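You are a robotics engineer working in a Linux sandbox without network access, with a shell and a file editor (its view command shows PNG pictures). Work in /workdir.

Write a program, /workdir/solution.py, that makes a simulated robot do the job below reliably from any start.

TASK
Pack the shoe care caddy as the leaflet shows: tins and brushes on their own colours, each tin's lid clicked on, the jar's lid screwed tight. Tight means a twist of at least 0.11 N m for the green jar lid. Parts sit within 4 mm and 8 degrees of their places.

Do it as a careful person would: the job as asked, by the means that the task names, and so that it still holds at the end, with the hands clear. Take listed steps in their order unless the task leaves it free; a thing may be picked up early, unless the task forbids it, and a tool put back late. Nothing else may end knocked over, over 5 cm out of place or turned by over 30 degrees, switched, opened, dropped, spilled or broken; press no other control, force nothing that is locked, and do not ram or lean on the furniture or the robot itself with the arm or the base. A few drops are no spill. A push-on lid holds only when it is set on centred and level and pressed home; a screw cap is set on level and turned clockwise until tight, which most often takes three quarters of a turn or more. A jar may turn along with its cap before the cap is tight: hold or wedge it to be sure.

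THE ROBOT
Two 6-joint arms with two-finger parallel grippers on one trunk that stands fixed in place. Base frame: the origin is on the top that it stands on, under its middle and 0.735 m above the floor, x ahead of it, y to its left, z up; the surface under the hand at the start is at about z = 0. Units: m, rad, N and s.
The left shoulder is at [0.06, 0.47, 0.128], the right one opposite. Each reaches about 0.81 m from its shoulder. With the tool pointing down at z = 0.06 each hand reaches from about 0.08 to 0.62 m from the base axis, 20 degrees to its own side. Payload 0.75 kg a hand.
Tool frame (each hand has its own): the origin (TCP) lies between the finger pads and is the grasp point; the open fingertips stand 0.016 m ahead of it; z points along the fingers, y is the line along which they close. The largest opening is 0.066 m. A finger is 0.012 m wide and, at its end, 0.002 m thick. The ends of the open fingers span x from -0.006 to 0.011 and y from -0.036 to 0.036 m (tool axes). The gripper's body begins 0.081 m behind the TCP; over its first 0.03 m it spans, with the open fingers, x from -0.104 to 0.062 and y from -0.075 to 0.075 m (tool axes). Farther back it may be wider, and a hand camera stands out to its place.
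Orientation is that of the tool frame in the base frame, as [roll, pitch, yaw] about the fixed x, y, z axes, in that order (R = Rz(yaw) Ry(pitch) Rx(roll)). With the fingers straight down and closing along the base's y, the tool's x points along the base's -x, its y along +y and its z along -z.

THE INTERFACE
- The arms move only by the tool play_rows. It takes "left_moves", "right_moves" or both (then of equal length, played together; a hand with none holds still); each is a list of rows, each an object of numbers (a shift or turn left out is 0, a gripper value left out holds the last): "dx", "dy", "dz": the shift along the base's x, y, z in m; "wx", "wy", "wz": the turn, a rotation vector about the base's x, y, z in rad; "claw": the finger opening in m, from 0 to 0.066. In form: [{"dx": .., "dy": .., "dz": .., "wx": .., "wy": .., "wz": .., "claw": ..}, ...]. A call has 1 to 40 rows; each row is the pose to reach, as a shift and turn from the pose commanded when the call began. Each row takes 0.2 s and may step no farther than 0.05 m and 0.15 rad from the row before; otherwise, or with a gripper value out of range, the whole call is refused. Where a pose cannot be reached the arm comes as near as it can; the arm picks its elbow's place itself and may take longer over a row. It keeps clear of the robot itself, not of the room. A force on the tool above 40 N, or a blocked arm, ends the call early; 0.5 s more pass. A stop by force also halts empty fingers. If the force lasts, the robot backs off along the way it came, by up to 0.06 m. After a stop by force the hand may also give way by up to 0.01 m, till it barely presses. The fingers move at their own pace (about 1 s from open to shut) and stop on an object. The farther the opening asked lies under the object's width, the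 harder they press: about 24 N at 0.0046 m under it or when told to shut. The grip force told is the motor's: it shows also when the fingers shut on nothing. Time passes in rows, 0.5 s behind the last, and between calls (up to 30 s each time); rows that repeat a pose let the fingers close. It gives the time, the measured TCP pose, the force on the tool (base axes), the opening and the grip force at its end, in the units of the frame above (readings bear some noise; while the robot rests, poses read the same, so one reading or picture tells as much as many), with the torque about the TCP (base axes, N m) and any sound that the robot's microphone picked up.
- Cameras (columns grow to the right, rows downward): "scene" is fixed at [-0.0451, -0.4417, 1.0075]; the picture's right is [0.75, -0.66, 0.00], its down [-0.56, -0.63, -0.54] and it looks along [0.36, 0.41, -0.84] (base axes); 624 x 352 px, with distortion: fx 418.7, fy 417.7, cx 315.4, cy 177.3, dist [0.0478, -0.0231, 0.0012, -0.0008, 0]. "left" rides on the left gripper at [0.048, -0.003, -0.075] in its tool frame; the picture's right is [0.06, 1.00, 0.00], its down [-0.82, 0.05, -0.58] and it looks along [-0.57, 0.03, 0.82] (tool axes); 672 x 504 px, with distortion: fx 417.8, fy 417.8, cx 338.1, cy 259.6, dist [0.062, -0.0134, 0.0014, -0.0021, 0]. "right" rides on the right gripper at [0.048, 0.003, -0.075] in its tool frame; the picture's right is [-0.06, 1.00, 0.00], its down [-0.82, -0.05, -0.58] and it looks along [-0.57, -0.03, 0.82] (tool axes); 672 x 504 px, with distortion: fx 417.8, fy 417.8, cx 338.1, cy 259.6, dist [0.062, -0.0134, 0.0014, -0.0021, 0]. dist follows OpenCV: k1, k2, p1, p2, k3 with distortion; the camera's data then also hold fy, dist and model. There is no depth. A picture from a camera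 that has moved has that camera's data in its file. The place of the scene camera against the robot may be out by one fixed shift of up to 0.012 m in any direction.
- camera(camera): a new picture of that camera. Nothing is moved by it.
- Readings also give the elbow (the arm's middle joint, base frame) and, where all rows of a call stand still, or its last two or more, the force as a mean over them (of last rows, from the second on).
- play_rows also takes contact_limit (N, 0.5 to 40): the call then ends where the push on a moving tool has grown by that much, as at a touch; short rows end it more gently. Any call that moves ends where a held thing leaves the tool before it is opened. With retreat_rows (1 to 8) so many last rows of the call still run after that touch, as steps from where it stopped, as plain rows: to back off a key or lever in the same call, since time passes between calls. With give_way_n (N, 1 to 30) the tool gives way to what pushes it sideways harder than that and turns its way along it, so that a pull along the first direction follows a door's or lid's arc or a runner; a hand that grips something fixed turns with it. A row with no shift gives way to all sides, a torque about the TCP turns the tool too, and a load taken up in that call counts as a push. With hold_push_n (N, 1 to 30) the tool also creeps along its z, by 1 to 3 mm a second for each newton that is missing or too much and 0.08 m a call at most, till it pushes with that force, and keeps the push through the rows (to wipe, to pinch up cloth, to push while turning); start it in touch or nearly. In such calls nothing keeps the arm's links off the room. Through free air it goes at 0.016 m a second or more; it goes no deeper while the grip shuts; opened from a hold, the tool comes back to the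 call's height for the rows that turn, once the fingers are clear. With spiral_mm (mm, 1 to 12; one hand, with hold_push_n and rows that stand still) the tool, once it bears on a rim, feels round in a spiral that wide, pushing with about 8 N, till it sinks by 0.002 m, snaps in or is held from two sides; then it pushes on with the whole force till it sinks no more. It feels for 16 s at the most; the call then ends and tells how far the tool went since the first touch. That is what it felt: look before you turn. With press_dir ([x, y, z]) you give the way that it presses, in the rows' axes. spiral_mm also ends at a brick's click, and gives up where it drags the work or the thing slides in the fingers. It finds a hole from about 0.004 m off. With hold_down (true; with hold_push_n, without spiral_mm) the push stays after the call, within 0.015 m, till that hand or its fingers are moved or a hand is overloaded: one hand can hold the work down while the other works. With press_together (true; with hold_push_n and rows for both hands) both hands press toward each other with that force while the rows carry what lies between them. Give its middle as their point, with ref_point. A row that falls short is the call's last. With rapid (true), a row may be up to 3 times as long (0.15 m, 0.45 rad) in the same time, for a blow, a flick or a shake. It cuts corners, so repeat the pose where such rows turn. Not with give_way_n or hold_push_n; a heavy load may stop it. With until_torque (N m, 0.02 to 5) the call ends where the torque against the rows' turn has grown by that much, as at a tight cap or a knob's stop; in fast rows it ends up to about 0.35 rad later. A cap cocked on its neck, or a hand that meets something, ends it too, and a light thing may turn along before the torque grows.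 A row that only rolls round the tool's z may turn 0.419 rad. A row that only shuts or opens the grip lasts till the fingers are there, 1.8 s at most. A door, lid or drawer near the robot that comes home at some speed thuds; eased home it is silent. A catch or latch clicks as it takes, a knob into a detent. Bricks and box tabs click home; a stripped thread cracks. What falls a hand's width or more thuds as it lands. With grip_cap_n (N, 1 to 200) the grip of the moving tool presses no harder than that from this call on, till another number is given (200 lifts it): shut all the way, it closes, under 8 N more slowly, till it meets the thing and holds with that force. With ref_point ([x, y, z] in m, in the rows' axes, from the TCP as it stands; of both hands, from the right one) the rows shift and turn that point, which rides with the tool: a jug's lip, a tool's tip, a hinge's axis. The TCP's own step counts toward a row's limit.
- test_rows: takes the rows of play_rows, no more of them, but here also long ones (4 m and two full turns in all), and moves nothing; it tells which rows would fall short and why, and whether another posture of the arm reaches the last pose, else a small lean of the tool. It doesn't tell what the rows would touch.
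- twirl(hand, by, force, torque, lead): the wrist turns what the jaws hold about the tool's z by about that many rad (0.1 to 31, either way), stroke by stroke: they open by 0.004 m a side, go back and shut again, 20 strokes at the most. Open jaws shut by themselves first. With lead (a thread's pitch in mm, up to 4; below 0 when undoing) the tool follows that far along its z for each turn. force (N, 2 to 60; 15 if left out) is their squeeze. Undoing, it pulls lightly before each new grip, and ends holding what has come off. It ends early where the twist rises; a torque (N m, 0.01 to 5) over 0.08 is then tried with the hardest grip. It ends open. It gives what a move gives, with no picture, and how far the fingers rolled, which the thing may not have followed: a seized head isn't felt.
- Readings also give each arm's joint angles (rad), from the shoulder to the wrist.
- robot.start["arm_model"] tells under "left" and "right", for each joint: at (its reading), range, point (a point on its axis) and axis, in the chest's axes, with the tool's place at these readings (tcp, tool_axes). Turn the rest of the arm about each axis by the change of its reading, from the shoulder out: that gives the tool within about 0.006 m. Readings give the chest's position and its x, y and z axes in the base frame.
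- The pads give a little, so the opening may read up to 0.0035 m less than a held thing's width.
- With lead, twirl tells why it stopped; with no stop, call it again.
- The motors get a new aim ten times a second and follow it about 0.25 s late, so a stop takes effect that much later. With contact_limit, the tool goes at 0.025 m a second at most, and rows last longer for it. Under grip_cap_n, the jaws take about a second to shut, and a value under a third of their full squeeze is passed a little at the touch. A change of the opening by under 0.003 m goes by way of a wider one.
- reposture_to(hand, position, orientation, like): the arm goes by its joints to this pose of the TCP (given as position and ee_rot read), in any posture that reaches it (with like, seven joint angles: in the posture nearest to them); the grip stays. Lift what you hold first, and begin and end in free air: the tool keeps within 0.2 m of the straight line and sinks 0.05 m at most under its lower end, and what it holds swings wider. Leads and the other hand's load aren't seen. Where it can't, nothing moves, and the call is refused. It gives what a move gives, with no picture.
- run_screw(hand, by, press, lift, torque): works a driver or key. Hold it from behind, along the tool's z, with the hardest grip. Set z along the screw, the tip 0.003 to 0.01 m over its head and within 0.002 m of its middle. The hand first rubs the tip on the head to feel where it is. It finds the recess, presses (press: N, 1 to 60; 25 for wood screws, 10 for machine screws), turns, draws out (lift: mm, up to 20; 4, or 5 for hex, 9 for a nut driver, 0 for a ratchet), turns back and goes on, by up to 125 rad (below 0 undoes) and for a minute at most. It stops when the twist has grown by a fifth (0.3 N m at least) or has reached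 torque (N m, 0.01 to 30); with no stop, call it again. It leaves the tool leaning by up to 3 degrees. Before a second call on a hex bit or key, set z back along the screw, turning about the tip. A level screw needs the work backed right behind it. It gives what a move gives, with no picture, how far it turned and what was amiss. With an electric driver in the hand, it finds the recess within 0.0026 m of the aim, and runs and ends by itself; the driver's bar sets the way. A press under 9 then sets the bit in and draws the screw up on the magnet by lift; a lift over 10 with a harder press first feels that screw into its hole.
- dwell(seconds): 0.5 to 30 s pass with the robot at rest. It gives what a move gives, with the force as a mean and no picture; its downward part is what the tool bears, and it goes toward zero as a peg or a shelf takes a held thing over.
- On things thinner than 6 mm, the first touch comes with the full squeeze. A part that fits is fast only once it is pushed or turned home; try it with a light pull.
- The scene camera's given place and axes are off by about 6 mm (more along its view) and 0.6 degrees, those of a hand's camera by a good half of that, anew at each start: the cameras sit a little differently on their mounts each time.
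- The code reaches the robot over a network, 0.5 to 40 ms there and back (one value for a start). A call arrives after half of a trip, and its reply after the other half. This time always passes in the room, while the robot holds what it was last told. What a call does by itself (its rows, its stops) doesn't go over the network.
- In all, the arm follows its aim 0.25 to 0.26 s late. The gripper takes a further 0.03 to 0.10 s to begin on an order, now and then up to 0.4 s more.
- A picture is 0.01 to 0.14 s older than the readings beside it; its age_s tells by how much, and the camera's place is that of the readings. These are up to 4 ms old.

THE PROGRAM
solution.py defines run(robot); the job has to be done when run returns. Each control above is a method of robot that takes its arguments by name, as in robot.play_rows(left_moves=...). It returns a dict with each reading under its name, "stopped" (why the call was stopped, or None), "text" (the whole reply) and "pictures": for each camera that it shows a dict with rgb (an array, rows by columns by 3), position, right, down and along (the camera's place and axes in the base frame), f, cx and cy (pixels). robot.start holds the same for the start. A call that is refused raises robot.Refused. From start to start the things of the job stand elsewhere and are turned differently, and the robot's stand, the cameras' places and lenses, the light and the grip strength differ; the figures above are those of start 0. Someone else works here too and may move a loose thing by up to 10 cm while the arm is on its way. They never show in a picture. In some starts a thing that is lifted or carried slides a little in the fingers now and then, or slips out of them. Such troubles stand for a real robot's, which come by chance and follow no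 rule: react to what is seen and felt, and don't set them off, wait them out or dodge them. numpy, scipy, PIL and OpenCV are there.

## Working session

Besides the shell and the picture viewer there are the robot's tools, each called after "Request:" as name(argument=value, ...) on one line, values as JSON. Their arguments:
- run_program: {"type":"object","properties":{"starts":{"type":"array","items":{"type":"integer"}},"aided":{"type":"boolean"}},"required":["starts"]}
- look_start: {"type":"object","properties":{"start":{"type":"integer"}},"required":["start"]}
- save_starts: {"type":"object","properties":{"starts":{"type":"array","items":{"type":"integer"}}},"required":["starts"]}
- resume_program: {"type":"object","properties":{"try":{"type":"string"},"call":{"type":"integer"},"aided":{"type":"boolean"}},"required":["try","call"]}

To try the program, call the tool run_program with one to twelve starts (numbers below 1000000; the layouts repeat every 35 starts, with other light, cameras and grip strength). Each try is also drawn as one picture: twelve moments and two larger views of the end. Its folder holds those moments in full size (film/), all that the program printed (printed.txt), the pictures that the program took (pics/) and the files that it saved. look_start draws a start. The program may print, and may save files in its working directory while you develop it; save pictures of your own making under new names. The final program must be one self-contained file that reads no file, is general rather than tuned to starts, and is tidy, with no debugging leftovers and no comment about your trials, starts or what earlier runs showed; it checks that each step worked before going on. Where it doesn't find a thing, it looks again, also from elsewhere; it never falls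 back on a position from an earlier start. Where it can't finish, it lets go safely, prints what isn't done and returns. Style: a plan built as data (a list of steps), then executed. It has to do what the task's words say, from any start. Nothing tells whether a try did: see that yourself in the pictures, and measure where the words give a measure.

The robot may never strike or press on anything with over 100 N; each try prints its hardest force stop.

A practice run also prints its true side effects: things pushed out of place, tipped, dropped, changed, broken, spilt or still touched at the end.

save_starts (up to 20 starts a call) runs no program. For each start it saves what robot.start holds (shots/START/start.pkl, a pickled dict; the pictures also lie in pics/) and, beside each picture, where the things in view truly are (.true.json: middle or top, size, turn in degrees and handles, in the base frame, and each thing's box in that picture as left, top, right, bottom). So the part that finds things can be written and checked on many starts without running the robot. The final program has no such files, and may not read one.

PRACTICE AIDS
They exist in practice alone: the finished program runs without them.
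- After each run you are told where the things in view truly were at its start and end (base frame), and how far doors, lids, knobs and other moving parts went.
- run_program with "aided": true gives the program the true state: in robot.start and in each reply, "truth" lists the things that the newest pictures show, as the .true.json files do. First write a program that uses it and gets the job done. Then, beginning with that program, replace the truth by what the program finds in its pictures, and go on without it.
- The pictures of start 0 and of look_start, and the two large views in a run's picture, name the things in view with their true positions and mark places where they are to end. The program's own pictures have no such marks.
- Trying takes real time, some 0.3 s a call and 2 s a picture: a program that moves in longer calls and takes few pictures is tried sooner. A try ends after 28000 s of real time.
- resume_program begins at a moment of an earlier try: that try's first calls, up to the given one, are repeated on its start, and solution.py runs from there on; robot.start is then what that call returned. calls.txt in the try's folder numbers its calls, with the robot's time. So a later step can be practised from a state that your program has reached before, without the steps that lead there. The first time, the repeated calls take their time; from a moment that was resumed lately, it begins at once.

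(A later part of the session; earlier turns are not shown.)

```bash
cd /workdir && cat src/d_models.py && cat src/c1_room.py && cat dev0.py
```

```text
# ---------------------------------------------------------------- what stands on the table

MAT_TOP, DECK_TOP, RACK_TOP = 8 * MM, 31 * MM, 54 * MM

MAT = Part('mat', slab(0, 319.3, 879.3, x=9), slab(8, 319.3, 879.3, x=9))
CADDY = Shape(
    MAT, Part('wood', slab(5, 194, 320), slab(31, 194, 320)),
    Part('wood', slab(25, 44, 320, x=75), slab(54, 44, 320, x=75)),
    mark('red', disc(31, 51.5, -59, 115)), mark('blue', disc(31, 51.5, -59, 40)),
    mark('yellow', disc(31, 51.5, -59, -35)), mark('wood', slab(31, 45.6, 45.6, 0, -59, -115)),
    mark('black', slab(31, 36.2, 114.4, 0, 11, 78)), mark('cream', slab(31, 36.2, 114.4, 0, 11, -78)),
    mark('hole', disc(54, 27.4, 75, -126)), mark('hole', slab(54, 21.4, 41.4, 0, 75, -60)),
    mark('hole', slab(54, 7.4, 24.8, 0, 75, 8)), mark('hole', disc(54, 14.2, 75, 70)),
    mark('hole', disc(54, 14.2, 75, 128)), spacing=7 * MM)
BARE_CADDY = Shape(*CADDY.parts[1:], spacing=4 * MM)
BARE_CADDY.edges = BARE_CADDY.edges[BARE_CADDY.edges[:, 2] > MAT_TOP + MM]

TABLE = Shape(Part('table', slab(-30, 802, 1205, x=-9, y=2.5), slab(0, 802, 1205, x=-9, y=2.5)), spacing=0.1)
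WALLS = Shape(Part('table', slab(0, 1200, 200, y=705), slab(900, 1200, 200, y=705)),
              Part('table', slab(0, 200, 1600, x=492), slab(900, 200, 1600, x=492)), spacing=0.2)
LEAFLET = Shape(Part('any', slab(0, 194, 422, x=284), slab(266, 8, 422, x=284)), spacing=0.05)
FOG = Shape(Part('any', slab(-200, 700, 1200, x=40), slab(0, 700, 1200, x=40)), spacing=0.2)
POLE = Shape(Part('any', disc(0, 84), disc(650, 84), disc(650, 84, x=-200)), spacing=0.1)
PEDESTAL = Shape(Part('any', *(slab(z, *sides) for z in (0, 25) for sides in ((204, 90), (90, 204)))),
                 Part('any', disc(0, 150), disc(100, 150)), spacing=0.1)


# ---------------------------------------------------------------- the loose things

PAD = np.array([3.0, 0.0, 10.0]) * MM
LENS = np.array([48.0, 0.0, -75.0]) * MM
ROUND = 24
STANDOFF, TAKING, LEAVING = 0.045, 0.008, 0.004
UPRIGHT, OVERTURNED, ON_SIDE = np.eye(3), about(X, np.pi), about(X, np.pi / 2)
ON_EDGE = about(Y, np.pi / 2)


def gape(width, room):
    """How far the fingers open round a width."""
    return np.minimum(width + 2 * room, WIDE)


def foot_in_view(shape, tool):
    """The share of a held thing's lowest edge that the hand camera sees, and not end on."""
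    foot, eye = shape.edges[shape.edges[:, 2] < 1.6 * MM, :3], carry(tool, LENS[None])[0]
    rays = carry(inverse(tool), foot) - LENS
    shown = np.abs(np.arctan2(-rays[:, 0], rays[:, 2]) - 34 * DEG) < 27 * DEG
    return (shown & ~shape.hides(foot, eye) & (size(unit(eye - foot)[:, :2]) > 5 * DEG)).mean()


def hand_fits(shape, tool, width):
    """Whether the hand can shut on a thing at this pose, and back off it with the fingers a little open."""
    def room(opening, backs):
        hand = hand_balls(opening)
        return (shape.height(carry(tool @ pose(-np.outer(backs, Z)), hand[:, :3])) - hand[:, 3]).min()

    return room(width + 2 * MM, [0]) > -0.6 * MM and room(gape(width, LEAVING), np.arange(5 * MM, STANDOFF, 5 * MM)) > 2 * MM


def flipped(axis, height):
    """Half a turn about an axis through a point so many mm up a thing."""
    return shifted(pose(axes=about(axis, np.pi)) @ pose(-height * MM * Z), height * MM * Z)


class Kind:
    """A sort of thing: its shape, how many turns about its z leave it the same, how it can lie and be held.

    A pinch is a point in it (y and z), the axis along which the fingers close, the width there (mm) and a cost.
    Let go at the tilt of `topple`, it tips onto its foot. Turned by `flip`, it looks much the same.
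    """

    def __init__(self, shape, turns, rests, pinches, topple=None, flip=None, pad=PAD):
        self.shape, self.turns, self.rests, self.topple, self.flip = shape, turns, np.array(rests), topple, flip
        self.twins = pose(axes=about(Z, np.arange(turns) * 2 * np.pi / turns))
        self.lows = (self.rests[:, None] @ axes_of(self.twins))[:, :, 2].reshape(-1, 3)
        grips = []
        for y, z, closing, width, cost in pinches:
            ahead = -Y if closing[2] else -Z
            for side in (closing, -closing)[:1 + (turns % 2 or closing is Z)]:
                for pitch in np.arange(-180, 180, 15) * DEG:
                    axes = about(side, pitch) @ np.stack([np.cross(side, ahead), side, ahead], 1)
                    tool = pose(np.array([0, y, z]) * MM - axes @ pad, axes)
                    outward = axes[:, 2] @ unit(np.array([0, y, z]) * MM - shape.middle)
                    if outward < 0.1 and hand_fits(shape, tool, width * MM):
                        grips.append((tool, width * MM, cost + (foot_in_view(shape, tool) < 0.1) * (z / 50) ** 2))
        self.grips, self.widths, self.costs = map(np.array, zip(*grips))


def tin(colour):
    shape = Shape(Part(colour, disc(0, 50), disc(22, 50)), mark(colour + ' wax', disc(22, 46.5)))
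    return Kind(shape, ROUND, [UPRIGHT, OVERTURNED, ON_SIDE], [(0, 18.5, Y, 50, 0), (0, 4, Y, 50, 1)],
                flip=flipped(X, 11))


def tin_lid(colour):
    shape = Shape(Part(colour, disc(0, 53.6), disc(9, 53.6), disc(10, 52)),
                  mark(colour, disc(10, 46.5)), mark(colour, disc(10, 43.5)))
    return Kind(shape, ROUND, [UPRIGHT], [(0, 8.7, Y, 53.6, 0), (0, 10.5, Y, 53.6, 0.6)])


def brush(back, bristles):
    levels = [(18.4, 4), (19.6, 1.2), (22.5, 0.1), (28, 0.1), (31, 0.85), (33.2, 2.9), (34, 5.6)]
    shape = Shape(Part(back, *(slab(z, 120 - 2 * inset, 40 - 2 * inset, 6.6 - inset) for z, inset in levels)),
                  Part(bristles, slab(0, 111, 32.8), slab(19, 111, 32.8)), spacing=4 * MM)
    return Kind(shape, 2, [UPRIGHT, OVERTURNED, ON_SIDE],
                [(0, 27, Y, 40, 0), (0, 10, Y, 33, 1), (12, 17, Z, 34, 1)], about(X, 28 * DEG))


LABEL = np.array([[22, y, z] for y in (-17, 17) for z in (12.7, 32.7)])
JAR = Kind(Shape(Part('white', *(slab(z, 44 - 2 * inset, 44 - 2 * inset, 4 - inset)
                                 for z, inset in ((0, 3.3), (1, 1), (3.5, 0), (34.5, 0), (36.7, 1), (37.7, 3.2)))),
                 Part('white', disc(30, 34), disc(48.2, 34), disc(49, 32.4)),
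                 *(mark('label', LABEL @ about(Z, k * np.pi / 2).T, about(Z, k * np.pi / 2) @ -X) for k in range(4))),
           4, [UPRIGHT, OVERTURNED, ON_SIDE],
           [(0, 26, Y, 44, 0), (0, 12, Y, 44, 1)] + [(0, 47, about(Z, k * np.pi / 8) @ Y, 34, 0.6) for k in range(4)])
JAR_LID = Kind(Shape(Part('green', disc(0, 41), disc(14, 41))), ROUND, [UPRIGHT], [(0, 10, Y, 41, 0)], pad=PAD * Z)
STICK = Kind(Shape(Part('teal', disc(0, 26), disc(51, 26)), Part('white', disc(51, 26), disc(76, 26), disc(78, 22.8))),
             ROUND, [UPRIGHT, ON_SIDE], [(0, 58, Y, 26, 0)])
ERASER = Kind(Shape(Part('grey', *(slab(z, 40 - 2 * inset, 20 - 2 * inset, 2 - inset)
                                   for z, inset in ((0, 1.4), (0.6, 0.4), (2, 0), (56, 0), (57.4, 0.4), (58, 1.4)))),
                    Part('purple', slab(16, 40.4, 20.4, 1.5), slab(52, 40.4, 20.4, 1.5))),
              2, [UPRIGHT, ON_SIDE, ON_EDGE], [(0, 46, Y, 20, 0), (0, 46, X, 40, 0.1)], flip=flipped(X, 34))
DAUBER = Kind(Shape(Part('beech', disc(0, 12), disc(0.6, 13), disc(71, 13)),
                    Part('beech', disc(70.2, 12.7), disc(78, 23), disc(85, 23)),
                    Part('bristle', disc(85, 20.2), disc(102.2, 26), disc(104, 8))),
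              ROUND, [UPRIGHT, about(X, 86.4 * DEG)], [(0, 52.5, Y, 13, 0), (0, 97, Y, 25, 0.1)])
HORN = Kind(shell('orange', 3, [(0, 11.3, 1), (40, 11.6, 1.2), (54.5, 13, 2.2), (72, 16.5, 3.9), (85, 19, 5.5),
                                (105.4, 19, 5.3), (116.2, 13.8, 2.7), (120, 7, 0.5)]),
            1, [UPRIGHT, about(X, 89 * DEG), about(X, -87.3 * DEG)],
            [(0, 100, Y, 6, 0), (2, 92, X, 38, 2), (7.5, 92, X, 38, 2.5), (-7.5, 52, X, 25.5, 3)], flip=flipped(Z, 0))
BLOCK = Kind(Shape(Part('beech', slab(0, 45, 165), slab(30, 45, 165)), mark('hole', disc(30, 14.3, y=55)),
                   mark('hole', disc(30, 14.3)), mark('hole', slab(30, 7.4, 24.8, y=-55)), spacing=5 * MM),
             1, [UPRIGHT], [(0, 25, X, 45, 0)])


class Thing:
    """A loose thing: where it is, if known, and where it belongs: in a pocket with this rim, or on another thing."""

    def __init__(self, name, kind, place=(0, 0, 0), rim=0, turn=0, lean=0, under=None):
        self.name, self.kind, self.shape, self.lean, self.under = name, kind, kind.shape, lean * DEG, under
        self.place, self.depth = pose(np.array(place) * MM, about(Z, turn * DEG)), (rim - place[2]) * MM
        self.frame, self.last_seen, self.packed, self.fast = None, None, False, False

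    @property
    def home(self):
        if self.under is None or not self.under.packed:
            return self.place
        return shifted(self.place, (at(self.under.frame) - at(self.place)).clip(-MM, MM) * [1, 1, 0])

    @property
    def entry(self):
        """The pose in which it is let go: at home, or leaning away from the rack to leave the hand room."""
        return nudge(self.home, [0, 0, self.shape.high[1] * np.sin(self.lean), 0, -self.lean, 0])

    def lose(self):
        """Gives up its pose; it is to be looked for there first, or at home if it was near that."""
        if self.frame is not None:
            self.last_seen = self.home if size(at(self.frame) - at(self.home)) < 0.02 else self.frame
        self.frame, self.packed, self.fast = None, False, False


def parts_list():
    jar = Thing('jar', JAR, (-59, -115, 22), 31)
    things = [Thing('block', BLOCK),
              Thing('first dauber', DAUBER, (75, 128, 22), 54), Thing('second dauber', DAUBER, (75, 70, 22), 54),
              Thing('horn', HORN, (75, 8, 22), 54, 90), Thing('eraser', ERASER, (75, -60, 22), 54, 90),
              Thing('stick', STICK, (75, -126, 22), 54),
              Thing('black brush', brush('black', 'soot'), (11, 78, 22), 31, 90, 8),
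              Thing('beige brush', brush('beech', 'tan'), (11, -78, 22), 31, 90, 3),
              jar, Thing('jar lid', JAR_LID, (-59, -115, 64.5), 71, under=jar)]
    for colour, y in (('red', 115), ('blue', 40), ('yellow', -35)):
        things.append(Thing(colour + ' tin', tin(colour), (-59, y, 22), 31))
        things.append(Thing(colour + ' lid', tin_lid(colour), (-59, y, 37.5), 44, under=things[-1]))
    return things
# ---------------------------------------------------------------- keeping clear

def finger_section(back):
    """Corners of a finger's cross-section, so many mm back from its tip; y counts from the jaw's face."""
    return np.array([[x, y, 16.7 - back] for x in (-2.3 - 0.35 * back, 7.9 + 0.2 * back)
                     for y in (0.5 + 0.1 * back, 2.2 + 0.45 * back)])


def finger_balls(back):
    low, high = finger_section(back)[[0, 3]]
    radius = 0.57 * (high - low)[1]
    return [[x, (low + high)[1] / 2, low[2], radius] for x in np.linspace(low[0] + radius / 2, high[0] - radius / 2, 3)]


FINGER = [np.vstack([finger_section(0), finger_section(52)]) * MM,
          np.vstack([finger_section(50)] + [slab(z, 56, 25, x=1.5, y=17.5) for z in (-46, -56)]) * MM]
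FINGER_BALLS = np.vstack([finger_balls(back) for back in (0.5, 4, 8, 13, 20, 29, 40, 52)]
                         + [[[-13, 19, -50, 16], [16, 19, -50, 16], [-6, 19, -68, 16], [8, 19, -68, 16]]]) * MM
PALM_BALLS = np.array([[x, y, -90, 23] for x in (-12, 10) for y in range(-63, 64, 21)]
                      + [[48, 0, -85, 23], [-13, 0, -115, 38], [-62, 0, -124, 28], [-92, 0, -114, 36],
                         [0, 0, -155, 40], [0, 0, -200, 44]]) * MM
ARM_RADII = np.r_[[0.056] * 4, [0.045] * 5]
ROOMY = 0.03
GUARD = [(0.113, -0.065), (0.084, -0.01)]


def fingers(tool, opening):
    """Corners of the convex pieces of both fingers."""
    return [carry(tool, (corners + Y * opening / 2) * [1, side, 1]) for corners in FINGER for side in (1, -1)]


def hand_balls(opening):
    finger = FINGER_BALLS + [0, opening / 2, 0, 0]
    return np.vstack([finger, finger * [1, -1, 1, 1], PALM_BALLS])


def body_balls(arm, q, hand):
    """Centres (pose, ball, xyz) and radii of the balls that wrap an arm and the given ones at its tool."""
    q = np.atleast_2d(q) + arm.model.offsets
    tool, elbow, wrist = chain(q)
    corner = about(Z, q[:, 0]) @ about(Y, q[:, 1]) @ Z * UPPER_ARM[2]
    links = [0.6 * corner, 0.8 * corner, corner, elbow] + list(np.linspace(elbow, wrist, 7)[1:-1])
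    centres = np.concatenate([carry(tool, hand[:, :3]), np.stack(links, 1)], 1) + arm.model.base
    return centres.astype(np.float32), np.r_[hand[:, 3], ARM_RADII].astype(np.float32)


def gaps_to(bodies, centres, radii):
    """For each pose and each body (a shape and its pose): the room left to the balls, up to ROOMY."""
    gaps = np.full((len(centres), len(bodies)), ROOMY)
    low, high = (np.moveaxis(centres + side * (radii[:, None] + ROOMY), -1, 0).copy() for side in (-1, 1))
    least, most = low.min((1, 2)), high.max((1, 2))
    for index, (shape, frame) in enumerate(bodies):
        back = inverse(frame)
        for part in shape.solids:
            corners = carry(frame, part.corners)
            start, end = corners.min(0), corners.max(0)
            if (start > most).any() or (end < least).any():
                continue
            near = low[2] < end[2]
            for axis in (0, 1):
                near &= (low[axis] < end[axis]) & (high[axis] > start[axis])
            poses, which = np.nonzero(near)
            np.minimum.at(gaps[:, index], poses, part.height(carry(back, centres[poses, which])) - radii[which])
    return gaps


def gap_between(centres, radii, other_centres, other_radii):
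    """For each pose: the room left to one set of balls that stands still."""
    gaps = np.full(len(centres), ROOMY)
    middle = other_centres.mean(0)
    reach = (size(other_centres - middle) + other_radii).max() + ROOMY
    poses, which = np.nonzero(size(centres - middle) - radii < reach)
    if len(poses):
        apart = (cdist(centres[poses, which], other_centres) - other_radii).min(1) - radii[which]
        np.minimum.at(gaps, poses, apart)
    return gaps


def guard_gap(q, hand):
    """For each pose: the room left before the robot bars the hand from its pedestal, which it does by its readings."""
    centres = carry(chain(np.atleast_2d(q))[0], hand[:, :3])
    gaps = [np.maximum(size(centres[..., :2]) - radius, centres[..., 2] - top) for radius, top in GUARD]
    return (np.min(gaps, 0) - hand[:, 3]).min(1).clip(None, ROOMY)


def strain(arm, q):
    """How ill a posture suits fine work: near a joint's end, a straight elbow or a straight wrist; inf if barred."""
    room = np.minimum(q - arm.limits[:, 0], arm.limits[:, 1] - q).min(-1)
    true = q + arm.model.offsets
    margins = np.stack([room - 0.03, true[..., 2] - 0.4, true[..., 4] - 0.2], -1)
    cost = (np.maximum(1 - margins / [0.15, 0.45, 0.5], 0) ** 2).sum(-1) + 0.25 * true[..., 3] ** 2
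    return np.where((margins > 0).all(-1), cost, np.inf)


def stride(first, second):
    """Roughly how far the hand or any corner of it travels between two postures."""
    return size((second - first) * LEVERS)


def through(stops, step):
    """Joint angles along straight runs between stops, without the first."""
    return np.vstack([np.linspace(start, end, int(stride(start, end) / step) + 2)[1:]
                      for start, end in zip(stops, stops[1:])])
# ---- dev only
import sys,pickle,time,traceback; sys.path.insert(0,'/workdir')
np.set_printoptions(linewidth=200,suppress=True,precision=1)
LOG=open('notes.txt','w',buffering=1); DEV={'n':0,'calls':0,'t':0,'truth':{}}
def say(*a): print('%4d %5.0f'%(DEV['calls'],DEV['t']),*[('%.2f'%x if isinstance(x,(float,np.floating)) else x) for x in a],file=LOG)
TN={'first dauber':'dauber brush','second dauber':'dauber brush','horn':'pocket horn','eraser':'suede eraser','stick':'proofing stick','black brush':'black travel brush','beige brush':'beige travel brush','jar':'shoe cream jar','jar lid':'green jar lid','block':'drying block'}
for c in('red','blue','yellow'): TN[c+' tin']=c+' wax tin'; TN[c+' lid']=c+' wax lid'
def offset():
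    L,R=DEV['cell'].arms; off=(L.shoulder-L.model.base+R.shoulder-R.model.base)/2
    return np.array([min((.358,.308),key=lambda x:abs(x-off[0])),min((.042,-.008),key=lambda x:abs(x-off[1])),0])
def vs_truth(thing,frame):
    mid=carry(frame,thing.shape.middle[None])[0]; c=[t for t in DEV.get('last_truth') or [] if t['name']==TN[thing.name]]
    if not c: return ''
    t=min(c,key=lambda t:size(np.array(t['centre'])-offset()-mid))
    return 'err %s tilt %.0f/%d'%((mid-np.array(t['centre'])+offset())*1e3,np.arccos(frame[2,2].clip(-1,1))/DEG,t['tilt'])
def note(tag,*a):
    if a and isinstance(a[0],Thing) and len(a)==3:
      thing,seen,before=a
      for view in seen.views[:1 if tag=='review' else 2]:
        DEV['n']+=1; im=view.rgb[...,::-1].copy()
        oth=DEV['cell'].screens(thing)
        for u in view.contour(thing.shape,seen.frame,oth)[1]: cv2.circle(im,tuple(np.rint(u*8).astype(int).tolist()),6,(0,255,0),-1,cv2.LINE_AA,3)
        for u in view.contour(CADDY,np.eye(4),[(thing.shape,seen.frame)]+oth[2:])[1]: cv2.circle(im,tuple(np.rint(u*8).astype(int).tolist()),6,(255,255,0),-1,cv2.LINE_AA,3)
        cv2.imwrite('p%03d.jpg'%DEV['n'],im[::-1,::-1])
        pickle.dump(dict(png=cv2.imencode('.jpg',view.rgb,[1,97,cv2.IMWRITE_JPEG_SAMPLING_FACTOR,cv2.IMWRITE_JPEG_SAMPLING_FACTOR_444])[1].tobytes(),n=DEV['n'],tag=tag,name=thing.name,eye=view.eye,focus=view.focus,centre=view.centre,free=np.packbits(view.free),frame=seen.frame,before=before,tool=view.arm.tool(),gain=view.arm.gain,opening=view.arm.opening,cad=view.share,truth=DEV.get('last_truth'),off=offset(),others=[(t.name,t.frame) for t in DEV['cell'].things if t.frame is not None and t is not thing]),open('views.pkl','ab'))
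        say('   ',tag,'p%d'%DEV['n'],thing.name,'cad',view.share,'sh',seen.share,'od',seen.odds,'move',twist_between(before,seen.frame)*1e3,vs_truth(thing,seen.frame))
    elif tag=='packer':
        DEV['cell']=a[0]
        if DEV.get('state'): restore(a[0],DEV['state'])
    elif tag=='STEP':
        say(tag,*a); keep(DEV['cell'])
        if a[1] in CFG.get('stop_at',()) or DEV['calls']>DEV.get('first',0)+CFG.get('calls',1e9): raise Trouble('dev stop')
    elif tag=='found':
        say('found; cpu',time.process_time())
        for t in DEV['cell'].things: say('  ',t.name,None if t.frame is None else at(t.frame)*1e3,'' if t.frame is None else vs_truth(t,t.frame))
    else: say(tag,*a)
CFG=eval(open('/workdir/dev.cfg').read())
def keep(C):
    pickle.dump(dict(calls=DEV['calls'],n=DEV['n'],bare=C.landmark is not CADDY,shunned=[(a.side,t) for a,t in C.shunned],things=[(t.frame,t.last_seen,t.packed,t.fast) for t in C.things],
      arms=[dict(slack=a.slack,drift=a.drift,gain=a.gain,model=a.model.__dict__,reply={k:v for k,v in a.reply.items() if k not in('pictures','truth')}) for a in C.arms]),open('state%d.pkl'%DEV['calls'],'wb'))
def restore(C,S):
    DEV['calls']=DEV['first']=S['calls']; DEV['n']=S['n']; C.landmark=BARE_CADDY if S['bare'] else CADDY; C.shunned=[(C.arms[s=='right'],t) for s,t in S['shunned']]
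    for t,v in zip(C.things,S['things']): t.frame,t.last_seen,t.packed,t.fast=v
    for a,v in zip(C.arms,S['arms']): a.model.__dict__.update(v.pop('model')); a.__dict__.update(v)
    C.survey=lambda:[]; C.stranded=lambda order:[]; loc=C.locate
    def first(*a): C.locate=loc
    C.locate=first
DICE=np.random.default_rng(); _travel=Cell.travel
def travel(self,arm,goal,claw=None):
    t=arm.held; p=CFG.get('drop',{}); done=DEV.setdefault('dropped',[])
    if t is not None and t.name not in done and DICE.random()<p.get(t.name,p.get('any',0)):
        path=self.route(arm,goal,self.hand(arm,arm.opening)) if np.isfinite(goal).all() else None
        if path is not None:
            done.append(t.name); k=int(DICE.random()**1.5*.8*len(path))+1; arm.follow(path[:k],rest=0); say('INJECT',t.name,at(arm.tool()@arm.grip)*1e3)
            arm.claw(min(arm.opening+DICE.uniform(.004,.008),WIDE)); arm.claw(0); raise Trouble('the held thing left the tool (injected)')
    _travel(self,arm,goal,claw)
Cell.travel=travel
class Watched:
    def __init__(s,robot): s.r=robot; s.start=robot.start; s.Refused=robot.Refused; s.log=open('log.pkl','ab')
    def __getattr__(s,name):
        def call(**kw):
            if DEV['calls']>DEV.get('most',1300): raise SystemError('too many calls')
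            r=getattr(s.r,name)(**kw); DEV['calls']+=1; DEV['t']=r.get('t',DEV['t'])
            if r.get('truth') is not None and r.get('pictures'): DEV['last_truth']=r['truth']
            pickle.dump((name,kw,{k:v for k,v in r.items() if k not in('pictures','truth')}),s.log)
            if r.get('stopped'): say('  STOPPED',r['stopped'][:110])
            if r.get('heard'): say('  SOUND',r['heard'])
            return r
        return call
_run=run
def run(robot):
    W=Watched(robot)
    if len(robot.start.get('pictures') or ())<3:
        W.start=dict(robot.start,arm_model=pickle.load(open('/workdir/shots/35/start.pkl','rb'))['arm_model'],pictures={s:robot.camera(camera=s)['pictures'][s] for s in('left','right')})
        if CFG.get('state'): DEV['state']=pickle.load(open('/workdir/runs/%s_start%s/state%s.pkl'%tuple(CFG['state'].split(':')),'rb'))
    try: _run(W)
    except Exception: say(traceback.format_exc()); raise
    finally: say('END cpu',time.process_time())
```

```bash
cd /workdir && cat src/f_find.py && cat src/a_math.py && cat stt.py q1.py sm.sh nl.sh
```

```text
# ---------------------------------------------------------------- finding things

LEVEL = spread([3 * MM, 3 * MM, 0.2 * MM], [0.003, 0.003, 0.1])
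CLOSE = (14, 10, 7, 5, 3, 2)


def floor_at(points):
    """Height of the table, the mat or the caddy under points."""
    floor = np.zeros(points.shape[:-1])
    for part in CADDY.solids:
        low, high = part.corners.min(0), part.corners.max(0)
        floor = np.maximum(floor, high[2] * ((points > low) & (points < high))[..., :2].all(-1))
    return floor


def guesses(views, kind, count=2500):
    """Poses in which a thing would rest on the floor and put one of its paints on a pixel that asks for it."""
    dice, shape = np.random.default_rng(len(views)), kind.shape
    paints = np.unique(shape.paints)
    wants = np.array([[(cv2.blur(np.clip(LOG_CHANCES[paint, view.cells] - view.ground, -3, 3), (3, 3)) - 1).clip(0)
                       * view.usable * (view.depth < 0.6) for paint in paints] for view in views])
    if not wants.any():
        return np.zeros((0, 4, 4))
    sums = np.cumsum(wants / (wants.sum((0, 2, 3), keepdims=True) + 100), dtype=float)
    seen, paint, row, column = np.unravel_index(np.searchsorted(sums, dice.random(count) * sums[-1]), wants.shape)
    axes = about(Z, dice.random(count) * 2 * np.pi) @ dice.choice(kind.rests, count)
    spots, rays = np.zeros((2, count, 3))
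    for index, one in enumerate(paints):
        spots[paint == index] = dice.choice(shape.skin[shape.paints == one], (paint == index).sum())
    for index, view in enumerate(views):
        rays[seen == index] = view.rays(2.0 * np.c_[column, row][seen == index])
    spots, eyes = np.einsum('nij,nj->ni', axes, spots), np.array([at(view.eye) for view in views])[seen]
    heights, floor = spots[:, 2] - (axes[:, 2] @ shape.corners.T).min(1), MAT_TOP
    for _ in range(2):
        places = eyes + rays * ((floor + heights - eyes[:, 2]) / np.minimum(rays[:, 2], -0.05))[:, None] - spots
        floor = floor_at(places + axes @ shape.middle)
    return pose(places, axes)[(np.abs(places[:, :2]) < [0.39, 0.6]).all(1)]


def facing(views, shape, frame, most=6):
    """The views that show a thing best."""
    points = carry(frame, shape.skin[::len(shape.skin) // 20])
    worth = np.array([view.shows(points).mean() / size(at(view.eye) - at(frame)) for view in views])
    return [views[index] for index in np.argsort(-worth)[:most] if worth[index] > 0.5]


def laid_flat(kind, frame):
    """The nearest pose in which a thing rests level on the floor, and which of its rests that is."""
    ups = kind.lows @ axes_of(frame).T
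    nearest = ups[:, 2].argmax()
    up = ups[nearest]
    if kind.turns == ROUND:
        rests = kind.rests[:, 2, 2]
        level = rests[np.abs(rests - frame[2, 2]).argmin()]
        up = unit(Z - frame[2, 2] * frame[:3, 2]) * np.sqrt(1 - level ** 2) + level * frame[:3, 2]
    middle = carry(frame, kind.shape.middle[None])[0]
    flat = turned(frame, np.r_[0, 0, 0, np.cross(up, Z)], middle)
    return shifted(flat, (floor_at(middle) - carry(flat, kind.shape.corners)[:, 2].min()) * Z)


def tipped(shape, frame):
    """The pose that a thing takes when it tips off an edge under it; None if it would stay level."""
    tilts = np.multiply.outer(np.arange(0, 26) * DEG, [X, Y, -X, -Y]).reshape(-1, 3)
    frames = turned(frame, np.c_[0 * tilts, tilts], carry(frame, shape.middle[None])[0])
    points = carry(frames, shape.edges[:, :3])
    rises = (floor_at(points) - points[..., 2]).max(1)
    best = (rises - 3 * MM * size(tilts)).argmin()
    return shifted(frames[best], rises[best] * Z) if size(tilts[best]) > 2.5 * DEG else None


class Sighting:
    """A pose fitted to the edges in pictures, and how well edges and colours bear it out."""

    def __init__(self, views, shape, frame, doubt, others, reaches=(7, 5, 3, 2, 2), pivot=None):
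        self.views = views
        self.frame, self.known, self.share = fit_edges(views, shape, frame, doubt, others, pivot, reaches)
        odds, self.cells = sum(colour_odds(view, shape, self.frame) for view in views)
        self.odds = odds / (self.cells + 30)
        self.merit = self.share + 0.2 * min(self.odds, 5 * self.share)


def sight(views, kind, frame, others, spot=0.01, turn=0.4):
    """Fits a thing by its colours and then by its edges: level, tipped off an edge or, failing that, anyhow."""
    def fitted(frame, shift, tilt, turn):
        frame = climb(lambda frames: sum(colour_match(view, shape, frames, 150)[0] for view in views),
                      frame, spread(shift, [tilt, tilt, turn]), carry(frame, shape.middle[None])[0], 7, 120)[1]
        return Sighting(views, shape, frame, spread(np.minimum(shift, 3 * MM), [tilt, tilt, 0.1]), others)

    shape = kind.shape
    tries = [fitted(frame, [spot, spot, 1e-4], 1e-3, turn)]
    frame = tipped(shape, tries[0].frame)
    if frame is not None:
        tries.append(fitted(frame, [3 * MM, 3 * MM, MM], 0.03, 0.1))
    best = max(tries, key=lambda sighting: sighting.merit)
    if best.share < 0.75:
        tries.append(fitted(best.frame, [4 * MM] * 3, 0.12, 0.15))
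        tries[-1].merit -= 0.1
        tries.append(Sighting(views, shape, laid_flat(kind, tries[-1].frame), LEVEL, others))
    return max(tries, key=lambda sighting: sighting.merit)


def sightings(views, kind, others, count):
    """The likeliest few places and ways for a thing to lie."""
    def rate(frames):
        odds, cells = sum(colour_match(view, shape, frames, 60) for view in views)
        return odds / (cells + 5e4 * shape.reach ** 2)

    def apart(frames, frame):
        ends = np.outer([0, shape.high[2]], Z)
        return size(carry(frames, ends) - carry(frame, ends)).max(-1) > 0.02

    shape, dice, seeds = kind.shape, np.random.default_rng(1), []
    if not views:
        return []
    frames = guesses(views, kind)
    for other, place in others:
        frames = frames[other.height(carry(inverse(place) @ frames, shape.middle[None])[:, 0]) > 0]
    merits = rate(frames) if len(frames) else np.zeros(1)
    while len(seeds) < 5 * count and merits.max() != 0 and np.isfinite(merits).any():
        seeds.append(frames[merits.argmax()])
        merits[~apart(frames, seeds[-1])] = -np.inf
    if not seeds:
        return []
    seeds = np.array(seeds)
    for reach in (1, 0.6, 0.3):
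        twists = dice.normal(size=(len(seeds), 40, 6)) * [0.008, 0.008, 0, 0, 0, 0.4] * reach
        twists[:, 0] = 0
        frames = turned(seeds[:, None], twists, carry(seeds, shape.middle[None]))
        merits = rate(frames.reshape(-1, 4, 4)).reshape(len(seeds), -1)
        seeds, merits = frames[np.arange(len(seeds)), merits.argmax(1)], merits.max(1)
    found = []
    while sum(1 if sighting.share > 0.2 else 0.3 for sighting in found) < count and merits.max() > 0.1:
        frame = seeds[merits.argmax()]
        merits[~apart(seeds, frame)] = 0
        best = facing(views, shape, frame)
        if best:
            found.append(sight(best, kind, frame, others, 0.005, 0.2))
    if found and kind.flip is not None:
        best = max(found, key=lambda sighting: sighting.merit)
        found.append(sight(best.views, kind, best.frame @ kind.flip, others, 0.003, 0.1))
    for sighting in found:
        sighting.merit -= 0.1 * (sighting.frame[2, 2] < 0.9)
    return found


def sightings_near(views, shape, frame, others):
    """Fits of a thing in any attitude near a pose, such as askew in a pocket."""
    views, found = facing(views, shape, frame), []
    for reach in (0.1, 0.5, 1) if views else ():
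        best = climb(lambda frames: sum(colour_match(view, shape, frames, 200)[0] for view in views), frame,
                     spread(0.015 * reach, 0.35 * reach), carry(frame, shape.middle[None])[0], 12, 200)[1]
        found.append(Sighting(views, shape, best, spread(3 * MM, 0.06), others))
        found[-1].merit -= 0.1
    return found


def follow_up(views, shape, frame, doubt, wide, others, pivot):
    """Fits a thing in close views near where it was; if that leaves doubt, also where its colours are, or slid lengthwise."""
    def better(start):
        again = Sighting(views, shape, start, doubt, others, CLOSE, pivot)
        return again if again.merit > seen.merit + 0.05 else seen

    seen = Sighting(views, shape, frame, doubt, others, CLOSE, pivot)
    if seen.share < 0.75:
        seen = better(climb(lambda frames: sum(colour_match(view, shape, frames, 500)[0] for view in views),
                            frame, wide, pivot, 10)[1])
    if seen.share < 0.92:
        slides = pose(np.outer(np.arange(-7, 8) * 0.1 * shape.reach, np.eye(3)[(shape.high - shape.low).argmax()]))
        seen = better(max(seen.frame @ slides, key=lambda frame: sum(colour_odds(view, shape, frame)[0] for view in views)))
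    return seen


def matched_gain(views):
    """The factors that bring one camera's colours of table, mat and caddy to those of their paints."""
    samples = {'table': [], 'mat': [], 'wood': []}
    for view in views:
        view.depth[:] = np.inf
        shown = np.zeros(view.cells.shape, int)
        for shape in (TABLE, LEAFLET, CADDY):
            paints, front = view.expect(shape, np.eye(4))
            shown[front] = paints[front]
        for name, colours in samples.items():
            colours.append(view.colours[(shown == list(PAINTS).index(name)) & view.usable & (view.depth < 0.55)][::7])
    return np.exp(np.mean([np.log(0.935 * np.array(PAINTS[name][0]) / np.median(np.vstack(colours), 0))
                           for name, colours in samples.items()], 0))
import cv2
import numpy as np
from scipy.linalg import block_diag
from scipy.ndimage import gaussian_filter
from scipy.spatial import ConvexHull
from scipy.spatial.distance import cdist
from scipy.spatial.transform import Rotation

MM = 0.001
DEG = np.pi / 180
X, Y, Z = np.eye(3)


# ---------------------------------------------------------------- poses

def spin(vector):
    """Rotation matrices of rotation vectors."""
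    vector = np.asarray(vector, float)
    return Rotation.from_rotvec(vector.reshape(-1, 3)).as_matrix().reshape(vector.shape + (3,))


def unspin(matrix):
    """Rotation vectors of rotation matrices."""
    return Rotation.from_matrix(matrix.reshape(-1, 3, 3)).as_rotvec().reshape(matrix.shape[:-1])


def about(axis, angle):
    return spin(np.multiply.outer(angle, axis))


def pose(place=(0, 0, 0), axes=np.eye(3)):
    place, axes = np.asarray(place, float), np.asarray(axes)
    frame = np.zeros(np.broadcast_shapes(place.shape[:-1], axes.shape[:-2]) + (4, 4))
    frame[..., :3, :3], frame[..., :3, 3], frame[..., 3, 3] = axes, place, 1
    return frame


def at(frame):
    return frame[..., :3, 3]


def axes_of(frame):
    return frame[..., :3, :3]


def inverse(frame):
    back = np.swapaxes(axes_of(frame), -1, -2)
    return pose(-np.einsum('...ij,...j->...i', back, at(frame)), back)


def carry(frame, points):
    """Points given in a frame (or in many), seen from outside it."""
    return points @ np.swapaxes(axes_of(frame), -1, -2) + at(frame)[..., None, :]


def nudge(frame, twist):
    """The frame shifted by twist[:3] and turned about its own origin by twist[3:]."""
    twist = np.asarray(twist, float)
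    return pose(at(frame) + twist[..., :3], spin(twist[..., 3:]) @ axes_of(frame))


def twist_between(start, end):
    turn = axes_of(end) @ np.swapaxes(axes_of(start), -1, -2)
    return np.concatenate([at(end) - at(start), unspin(turn)], -1)


def shifted(frame, shift):
    return pose(at(frame) + shift, axes_of(frame))


def size(vector):
    return np.linalg.norm(vector, axis=-1)


def unit(vector):
    vector = np.asarray(vector, float)
    return vector / (size(vector)[..., None] + 1e-12)


def tool_axes(yaw=0.0, pitch=0.0, roll=0.0):
    """Fingers down, leaning by pitch toward the heading yaw, where the hand camera also looks."""
    return about(Z, yaw) @ about(-Y, pitch) @ about(X, roll) @ np.diag([-1.0, 1.0, -1.0])


def wrap(angle):
    return (angle + np.pi) % (2 * np.pi) - np.pi
from vw import *
import lib,re,time
lib.note=lambda *a:None
S0=pickle.load(open('/workdir/shots/35/start.pkl','rb'))
def setq(A,q):
    z=np.zeros(7); z[REAL_JOINTS]=q*A.mirror; A.reply=dict(A.reply,**{A.side+'_joint angles':z})
def state(key,n):
    class R: start=S0
    d='/workdir/runs/%s_start%s/'%tuple(key.split(':')); ns=sorted(int(re.findall(r'state(\d+)',f)[0]) for f in glob.glob(d+'state*.pkl')); n=max(k for k in ns if k<=n)
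    C=Packer(R()); S=pickle.load(open(d+'state%d.pkl'%n,'rb')); C.n=n
    for t,v in zip(C.things,S['things']): t.frame,t.last_seen,t.packed,t.fast=v
    for a,v in zip(C.arms,S['arms']): a.model.__dict__.update(v.pop('model')); a.__dict__.update(v); a.drift=np.eye(4); setq(a,a.rest)
    return C
def truth_frame(C,th,centre,axes,off):
    return pose(np.array(centre)-off-axes@th.shape.middle,axes)
def explain(C,th):
    k=th.kind; print(th.name,at(th.frame)*1e3,'x',th.frame[:3,0]*100,'z',th.frame[:3,2]*100)
    def takes(): return [C.costs(A,th,th.frame[None],LIFT,k.grips,gape(k.widths,TAKING))[0][0] for A in C.arms]
    t=takes(); print('  takes',[(np.isfinite(c).sum(),round(c.min(),1)) for c in t]); p=C.first_leg(th); print('  leg',p and (p[0].side,p[1],p[3] is None,round(p[4],1)))
    fr=[(o,o.frame) for o in C.things if o is not th]
    for o,f in fr: o.frame=None
    t=takes(); p=C.first_leg(th); print('  alone',[(np.isfinite(c).sum(),round(c.min(),1)) for c in t],p and (p[0].side,p[1],p[3] is None,round(p[4],1)))
    for o,f in fr: o.frame=f
from stt import *
for key,n,name in (('028:38',235,'eraser'),('028:71',290,'eraser'),('028:45',510,'jar'),('028:53',700,'beige brush')):
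    C=state(key,n); th=C.named(name); print(key,C.n)
    if th.frame is None: th.frame=th.last_seen
    explain(C,th)
#!/bin/bash
# sm.sh run starts : legs and troubles, compact
r=$1; shift
for s in "$@"; do echo "== $s"; awk '
/ LEG /{sub(/^ *[0-9]+ +[0-9]+ +LEG /,"",$0); gsub(/\.[0-9]*/,""); gsub(/ +/," "); gsub(/\[ /,"["); sub(/ z \[[^]]*\]/,""); sub(/ from/,""); sub(/ to home/,""); sub(/ (left|right) /," &"); sub(/ left /,"L"); sub(/ right /,"R"); leg=$0; if(show){printf "%s; ",leg; leg=""}; next}
/INJECT|TROUBLE|FAILED/{ if(/injected/) next; n=$1; $1=$2=""; sub(/TROUBLE/,""); sub(/stopped in row [0-9]+ \([a-z]+ hand\): /,""); sub(/; the commanded.*| \(the readings.*/,""); gsub(/\.[0-9]*/,""); gsub(/ +/," "); if($0==last){printf "+"; next}; last=$0; if(leg!="")printf "\n%s; ",leg; leg=""; printf "%s%s; ",n,$0; show=1; next}
/ STEP /{ t=$4 $5 $6; if(t!=step) show=0; step=t}
END{print ""}' runs/${r}_start$s/notes.txt; done
#!/bin/bash
# nl.sh run:start from to [regex] : notes between call numbers
awk -v a=$2 -v b=$3 '$1>=a && $1<=b' runs/${1%%:*}_start${1##*:}/notes.txt | grep -E "${4:-.}" | sed 's/  */ /g; s/^ //; s/^\([0-9]*\) [0-9]* /\1 /; s/\[ /[/g; s/ \]/]/g' | cut -c1-${5:-150}
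```

```bash
cd /workdir && ls runs | tr '\n' ' ' | cut -c1-1500; echo; for s in 38 39 71 45 48 53; do echo "== $s"; awk '/ LEG /{l=$0; if(p){print "      -> " substr($0,12,130); p=0}} /INJECT/{print substr($0,1,100) "  <<" substr(l,12,80); p=1}' runs/028_start$s/notes.txt | sed 's/\.[0-9]*//g; s/  */ /g; s/\[ /[/g'; done
```

```text
002_start1 004_start0 005_start1 006_start10 006_start3 006_start4 006_start5 007_start4 008_start4 008_start5 009_start13 009_start5 010_start13 010_start19 011_start0 011_start1 011_start12 011_start2 011_start21 011_start27 011_start29 011_start3 011_start5 011_start6 011_start8 011_start9 012_start3 012_start8 013_start31 013_start8 014_start8 015_start8 016_start0 016_start2 016_start5 016_start8 017_start2 018_start2 019_start36 019_start37 019_start40 019_start42 019_start46 019_start47 019_start51 019_start54 019_start59 019_start62 020_start26 021_start35 021_start36 021_start37 021_start40 021_start42 021_start47 021_start51 021_start56 021_start61 021_start64 023_start38 023_start39 023_start41 023_start43 023_start44 023_start49 023_start50 023_start52 023_start71 023_start99 024_start39 025_start39 026_start39 027_start39 028_start38 028_start39 028_start45 028_start48 028_start53 028_start71 

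== 38
 123 345 INJECT second dauber [-17 11 169] <<LEG second dauber left 0 from [-133 -19 7] z [0 -0 -100 ]
 -> LEG second dauber left 0 from [-27 20 30] z [-0 -0 -100] to home
 165 447 INJECT horn [104 -328 121] <<LEG horn right 1 from [94 -340 12] z [3 71 -70] to home
 -> LEG horn right 15 from [105 -322 56 ] z [39 -0 -91] to [-276 -90 0]
 220 597 INJECT eraser [-6 -75 188] <<LEG eraser right 0 from [-137 -154 8 ] z [13 21 -96] to home
 -> LEG stick right 0 from [-133 -330 8 ] z [-0 0 -100 ] to home
 252 713 INJECT stick [-103 -300 168] <<LEG stick right 0 from [-133 -330 8 ] z [-0 0 -100 ] to hom
 -> LEG stick right 0 from [-103 -300 8 ] z [-0 -0 -100] to home
 388 1038 INJECT beige brush [15 -85 106] <<LEG beige brush left 1 from [-223 -139 -0 ] z [-0 -25 -96] to h
 -> LEG beige brush right 2 from [-20 -168 28] z [0 10 -99] to home
 536 1403 INJECT yellow tin [96 173 150] <<LEG yellow tin left 0 from [109 451 4] z [0 -20 -97] to home
 -> LEG yellow tin left 0 from [88 273 8 ] z [-0 -0 -100 ] to home
 660 1718 INJECT jar lid [-40 320 68] <<LEG jar lid left 0 from [-38 321 7] z [-23 10 -96] to home
 -> LEG jar lid left 0 from [-41 319 8] z [-4 25 -96] to home
== 39
 178 479 INJECT eraser [103 -336 125] <<LEG eraser right 2 from [63 -426 8 ] z [-24 -8 -96] to home
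 -> LEG eraser right 4 from [267 -329 10] z [42 26 -86] to home
 214 571 INJECT stick [31 -275 96] <<LEG stick right 0 from [-14 -349 8] z [0 0 -100 ] to hom
 -> LEG stick right 1 from [-26 -294 21] z [2 70 -70] to home
 263 689 INJECT black brush [-183 18 77] <<LEG black brush left 0 from [-252 19 -0 ] z [-0 -0 -100] to h
 -> LEG black brush left 2 from [-254 27 0] z [-20 -15 -96] to home
 341 870 INJECT red tin [17 133 163] <<LEG red tin left 0 from [242 320 0] z [-0 -0 -100] to home
 -> LEG red tin left 0 from [20 170 23] z [0 -38 -92] to home
 400 1019 INJECT yellow tin [-1 30 150] <<LEG yellow tin left 0 from [17 395 8 ] z [-0 0 -100 ] to ho
 -> LEG yellow tin left 3 from [11 4 77] z [72 27 -64] to home
 505 1293 INJECT blue lid [17 353 117] <<LEG blue lid left 0 from [-93 504 -0 ] z [0 0 -100 ] to home
 -> LEG blue lid left 0 from [21 353 8 ] z [0 -0 -100 ] to home
 569 1455 INJECT jar [170 292 158 ] <<LEG jar left 0 from [150 418 8] z [23 -10 -96] to home
== 71
 126 359 INJECT second dauber [-237 130 154] <<LEG second dauber right 1 from [-299 127 6] z [-56 33 -75] t
 -> LEG second dauber left 1 from [-210 206 6] z [-25 58 -77] to home
 276 691 INJECT eraser [-167 -19 163] <<LEG eraser left 4 from [-264 55 9] z [-61 35 -70] to home
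 -> LEG stick right 0 from [142 -112 7] z [19 17 -96] to home
 325 834 INJECT black brush [-69 -259 77] <<LEG black brush right 2 from [-66 -259 8 ] z [0 0 -100 ] 
 -> LEG black brush right 2 from [-68 -260 7] z [-0 0 -100 ] to [-240 0 0]
 426 1059 INJECT blue tin [26 126 144] <<LEG blue tin left 0 from [85 376 8 ] z [-0 -0 -100 ] to home
 -> LEG blue tin left 0 from [4 176 25] z [-0 -31 -95 ] to home
== 45
 63 209 INJECT first dauber [-57 -201 87] <<LEG first dauber right 1 from [-77 -220 8 ] z [-65 -26 -70] to
 -> LEG first dauber right 2 from [-64 -207 14] z [32 30 -89] to home
 218 549 INJECT stick [131 -73 101] <<LEG stick right 0 from [127 -77 8] z [-0 -0 -100] to home
 -> LEG stick right 3 from [107 -130 21] z [-0 0 -100] to [-303 -199 13 ]
 312 763 INJECT beige brush [13 -81 79] <<LEG beige brush right 0 from [-39 -311 8 ] z [-0 -0 -100 ] 
 -> LEG beige brush right 0 from [18 -78 31] z [21 -5 -97] to home
 404 973 INJECT red lid [-155 279 60] <<LEG red lid left 1 from [-164 287 5 ] z [-31 -0 -94] to home
 -> LEG red lid left 1 from [-162 279 6] z [-0 18 -98] to home
 494 1217 INJECT jar [104 35 171 ] <<LEG jar left 0 from [124 402 7] z [25 1 -96] to home
== 48
 167 505 INJECT first dauber [159 -127 159] <<LEG first dauber right 2 from [208 -240 0] z [0 70 -70] to
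 -> LEG first dauber left 1 from [-178 -118 0] z [-0 0 -100 ] to home
 216 627 INJECT second dauber [34 -366 195] <<LEG second dauber right 1 from [21 -475 0 ] z [-0 -0 -100] t
 -> LEG second dauber right 3 from [23 -370 16] z [11 15 -98 ] to [-254 25 6]
 279 766 INJECT horn [107 -306 122] <<LEG horn right 1 from [95 -340 12] z [3 70 -70] to home
 -> LEG horn right 9 from [84 -300 40] z [88 1 -46] to home
 470 1149 INJECT stick [74 -222 105] <<LEG stick right 0 from [-79 -438 8] z [-0 -0 -100 ] to hom
 -> LEG stick right 0 from [74 -221 38 ] z [0 0 -100 ] to home
 521 1269 INJECT black brush [-165 -7 76] <<LEG black brush left 0 from [-224 -20 -0 ] z [-0 -0 -100] to h
 -> LEG black brush left 0 from [-192 -19 4] z [9 0 -99] to home
 620 1498 INJECT blue tin [-17 89 129] <<LEG blue tin left 0 from [26 320 7] z [0 0 -100] to home
 -> LEG blue tin left 0 from [-52 18 31] z [-0 -0 -100] to home
 656 1584 INJECT yellow tin [-151 250 87] <<LEG yellow tin left 0 from [-166 272 5] z [-6 -0 -99] to ho
 -> LEG yellow tin left 6 from [-220 248 22] z [33 62 -70] to [-189 65 25 ]
 966 2423 INJECT jar [272 193 287] <<LEG jar left 0 from [257 289 -0 ] z [13 -48 -86] to home
 -> LEG jar left 2 from [-11 222 30] z [0 1 -100 ] to [-195 104 22 ]
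== 53
 65 222 INJECT first dauber [112 -329 170] <<LEG first dauber right 1 from [188 -262 -0 ] z [-0 0 -100 ]
 -> LEG first dauber left 1 from [91 -35 50] z [23 -59 -76] to home
 449 1303 INJECT eraser [-131 -372 89 ] <<LEG eraser right 2 from [-131 -373 8] z [0 -0 -100] to home
 -> LEG eraser right 3 from [-132 -372 8 ] z [-12 -48 -86] to home
 501 1423 INJECT stick [-52 -293 160] <<LEG stick right 0 from [-74 -317 8 ] z [0 -0 -100] to home
 -> LEG stick right 2 from [48 -409 21] z [65 -26 -70] to home
 536 1513 INJECT black brush [-26 -118 171] <<LEG black brush right 1 from [-121 -266 7] z [-26 1 -96] to 
 -> LEG black brush right 1 from [-23 -114 31] z [-20 16 -96] to home
 567 1593 INJECT beige brush [59 -169 147] <<LEG beige brush right 0 from [9 -468 0] z [-0 -0 -100 ] 
 -> LEG red tin left 0 from [-155 244 7] z [4 13 -99 ] to home
 826 2351 INJECT yellow lid [-148 2 128] <<LEG yellow lid left 0 from [-147 3 8 ] z [-0 0 -100] to ho
 -> LEG yellow lid left 0 from [-151 6 8] z [5 12 -99 ] to home
 873 2489 INJECT jar [33 398 62] <<LEG jar left 0 from [33 399 8] z [-14 21 -96] to home
 -> LEG jar left 0 from [32 399 8 ] z [-14 21 -96] to home
```

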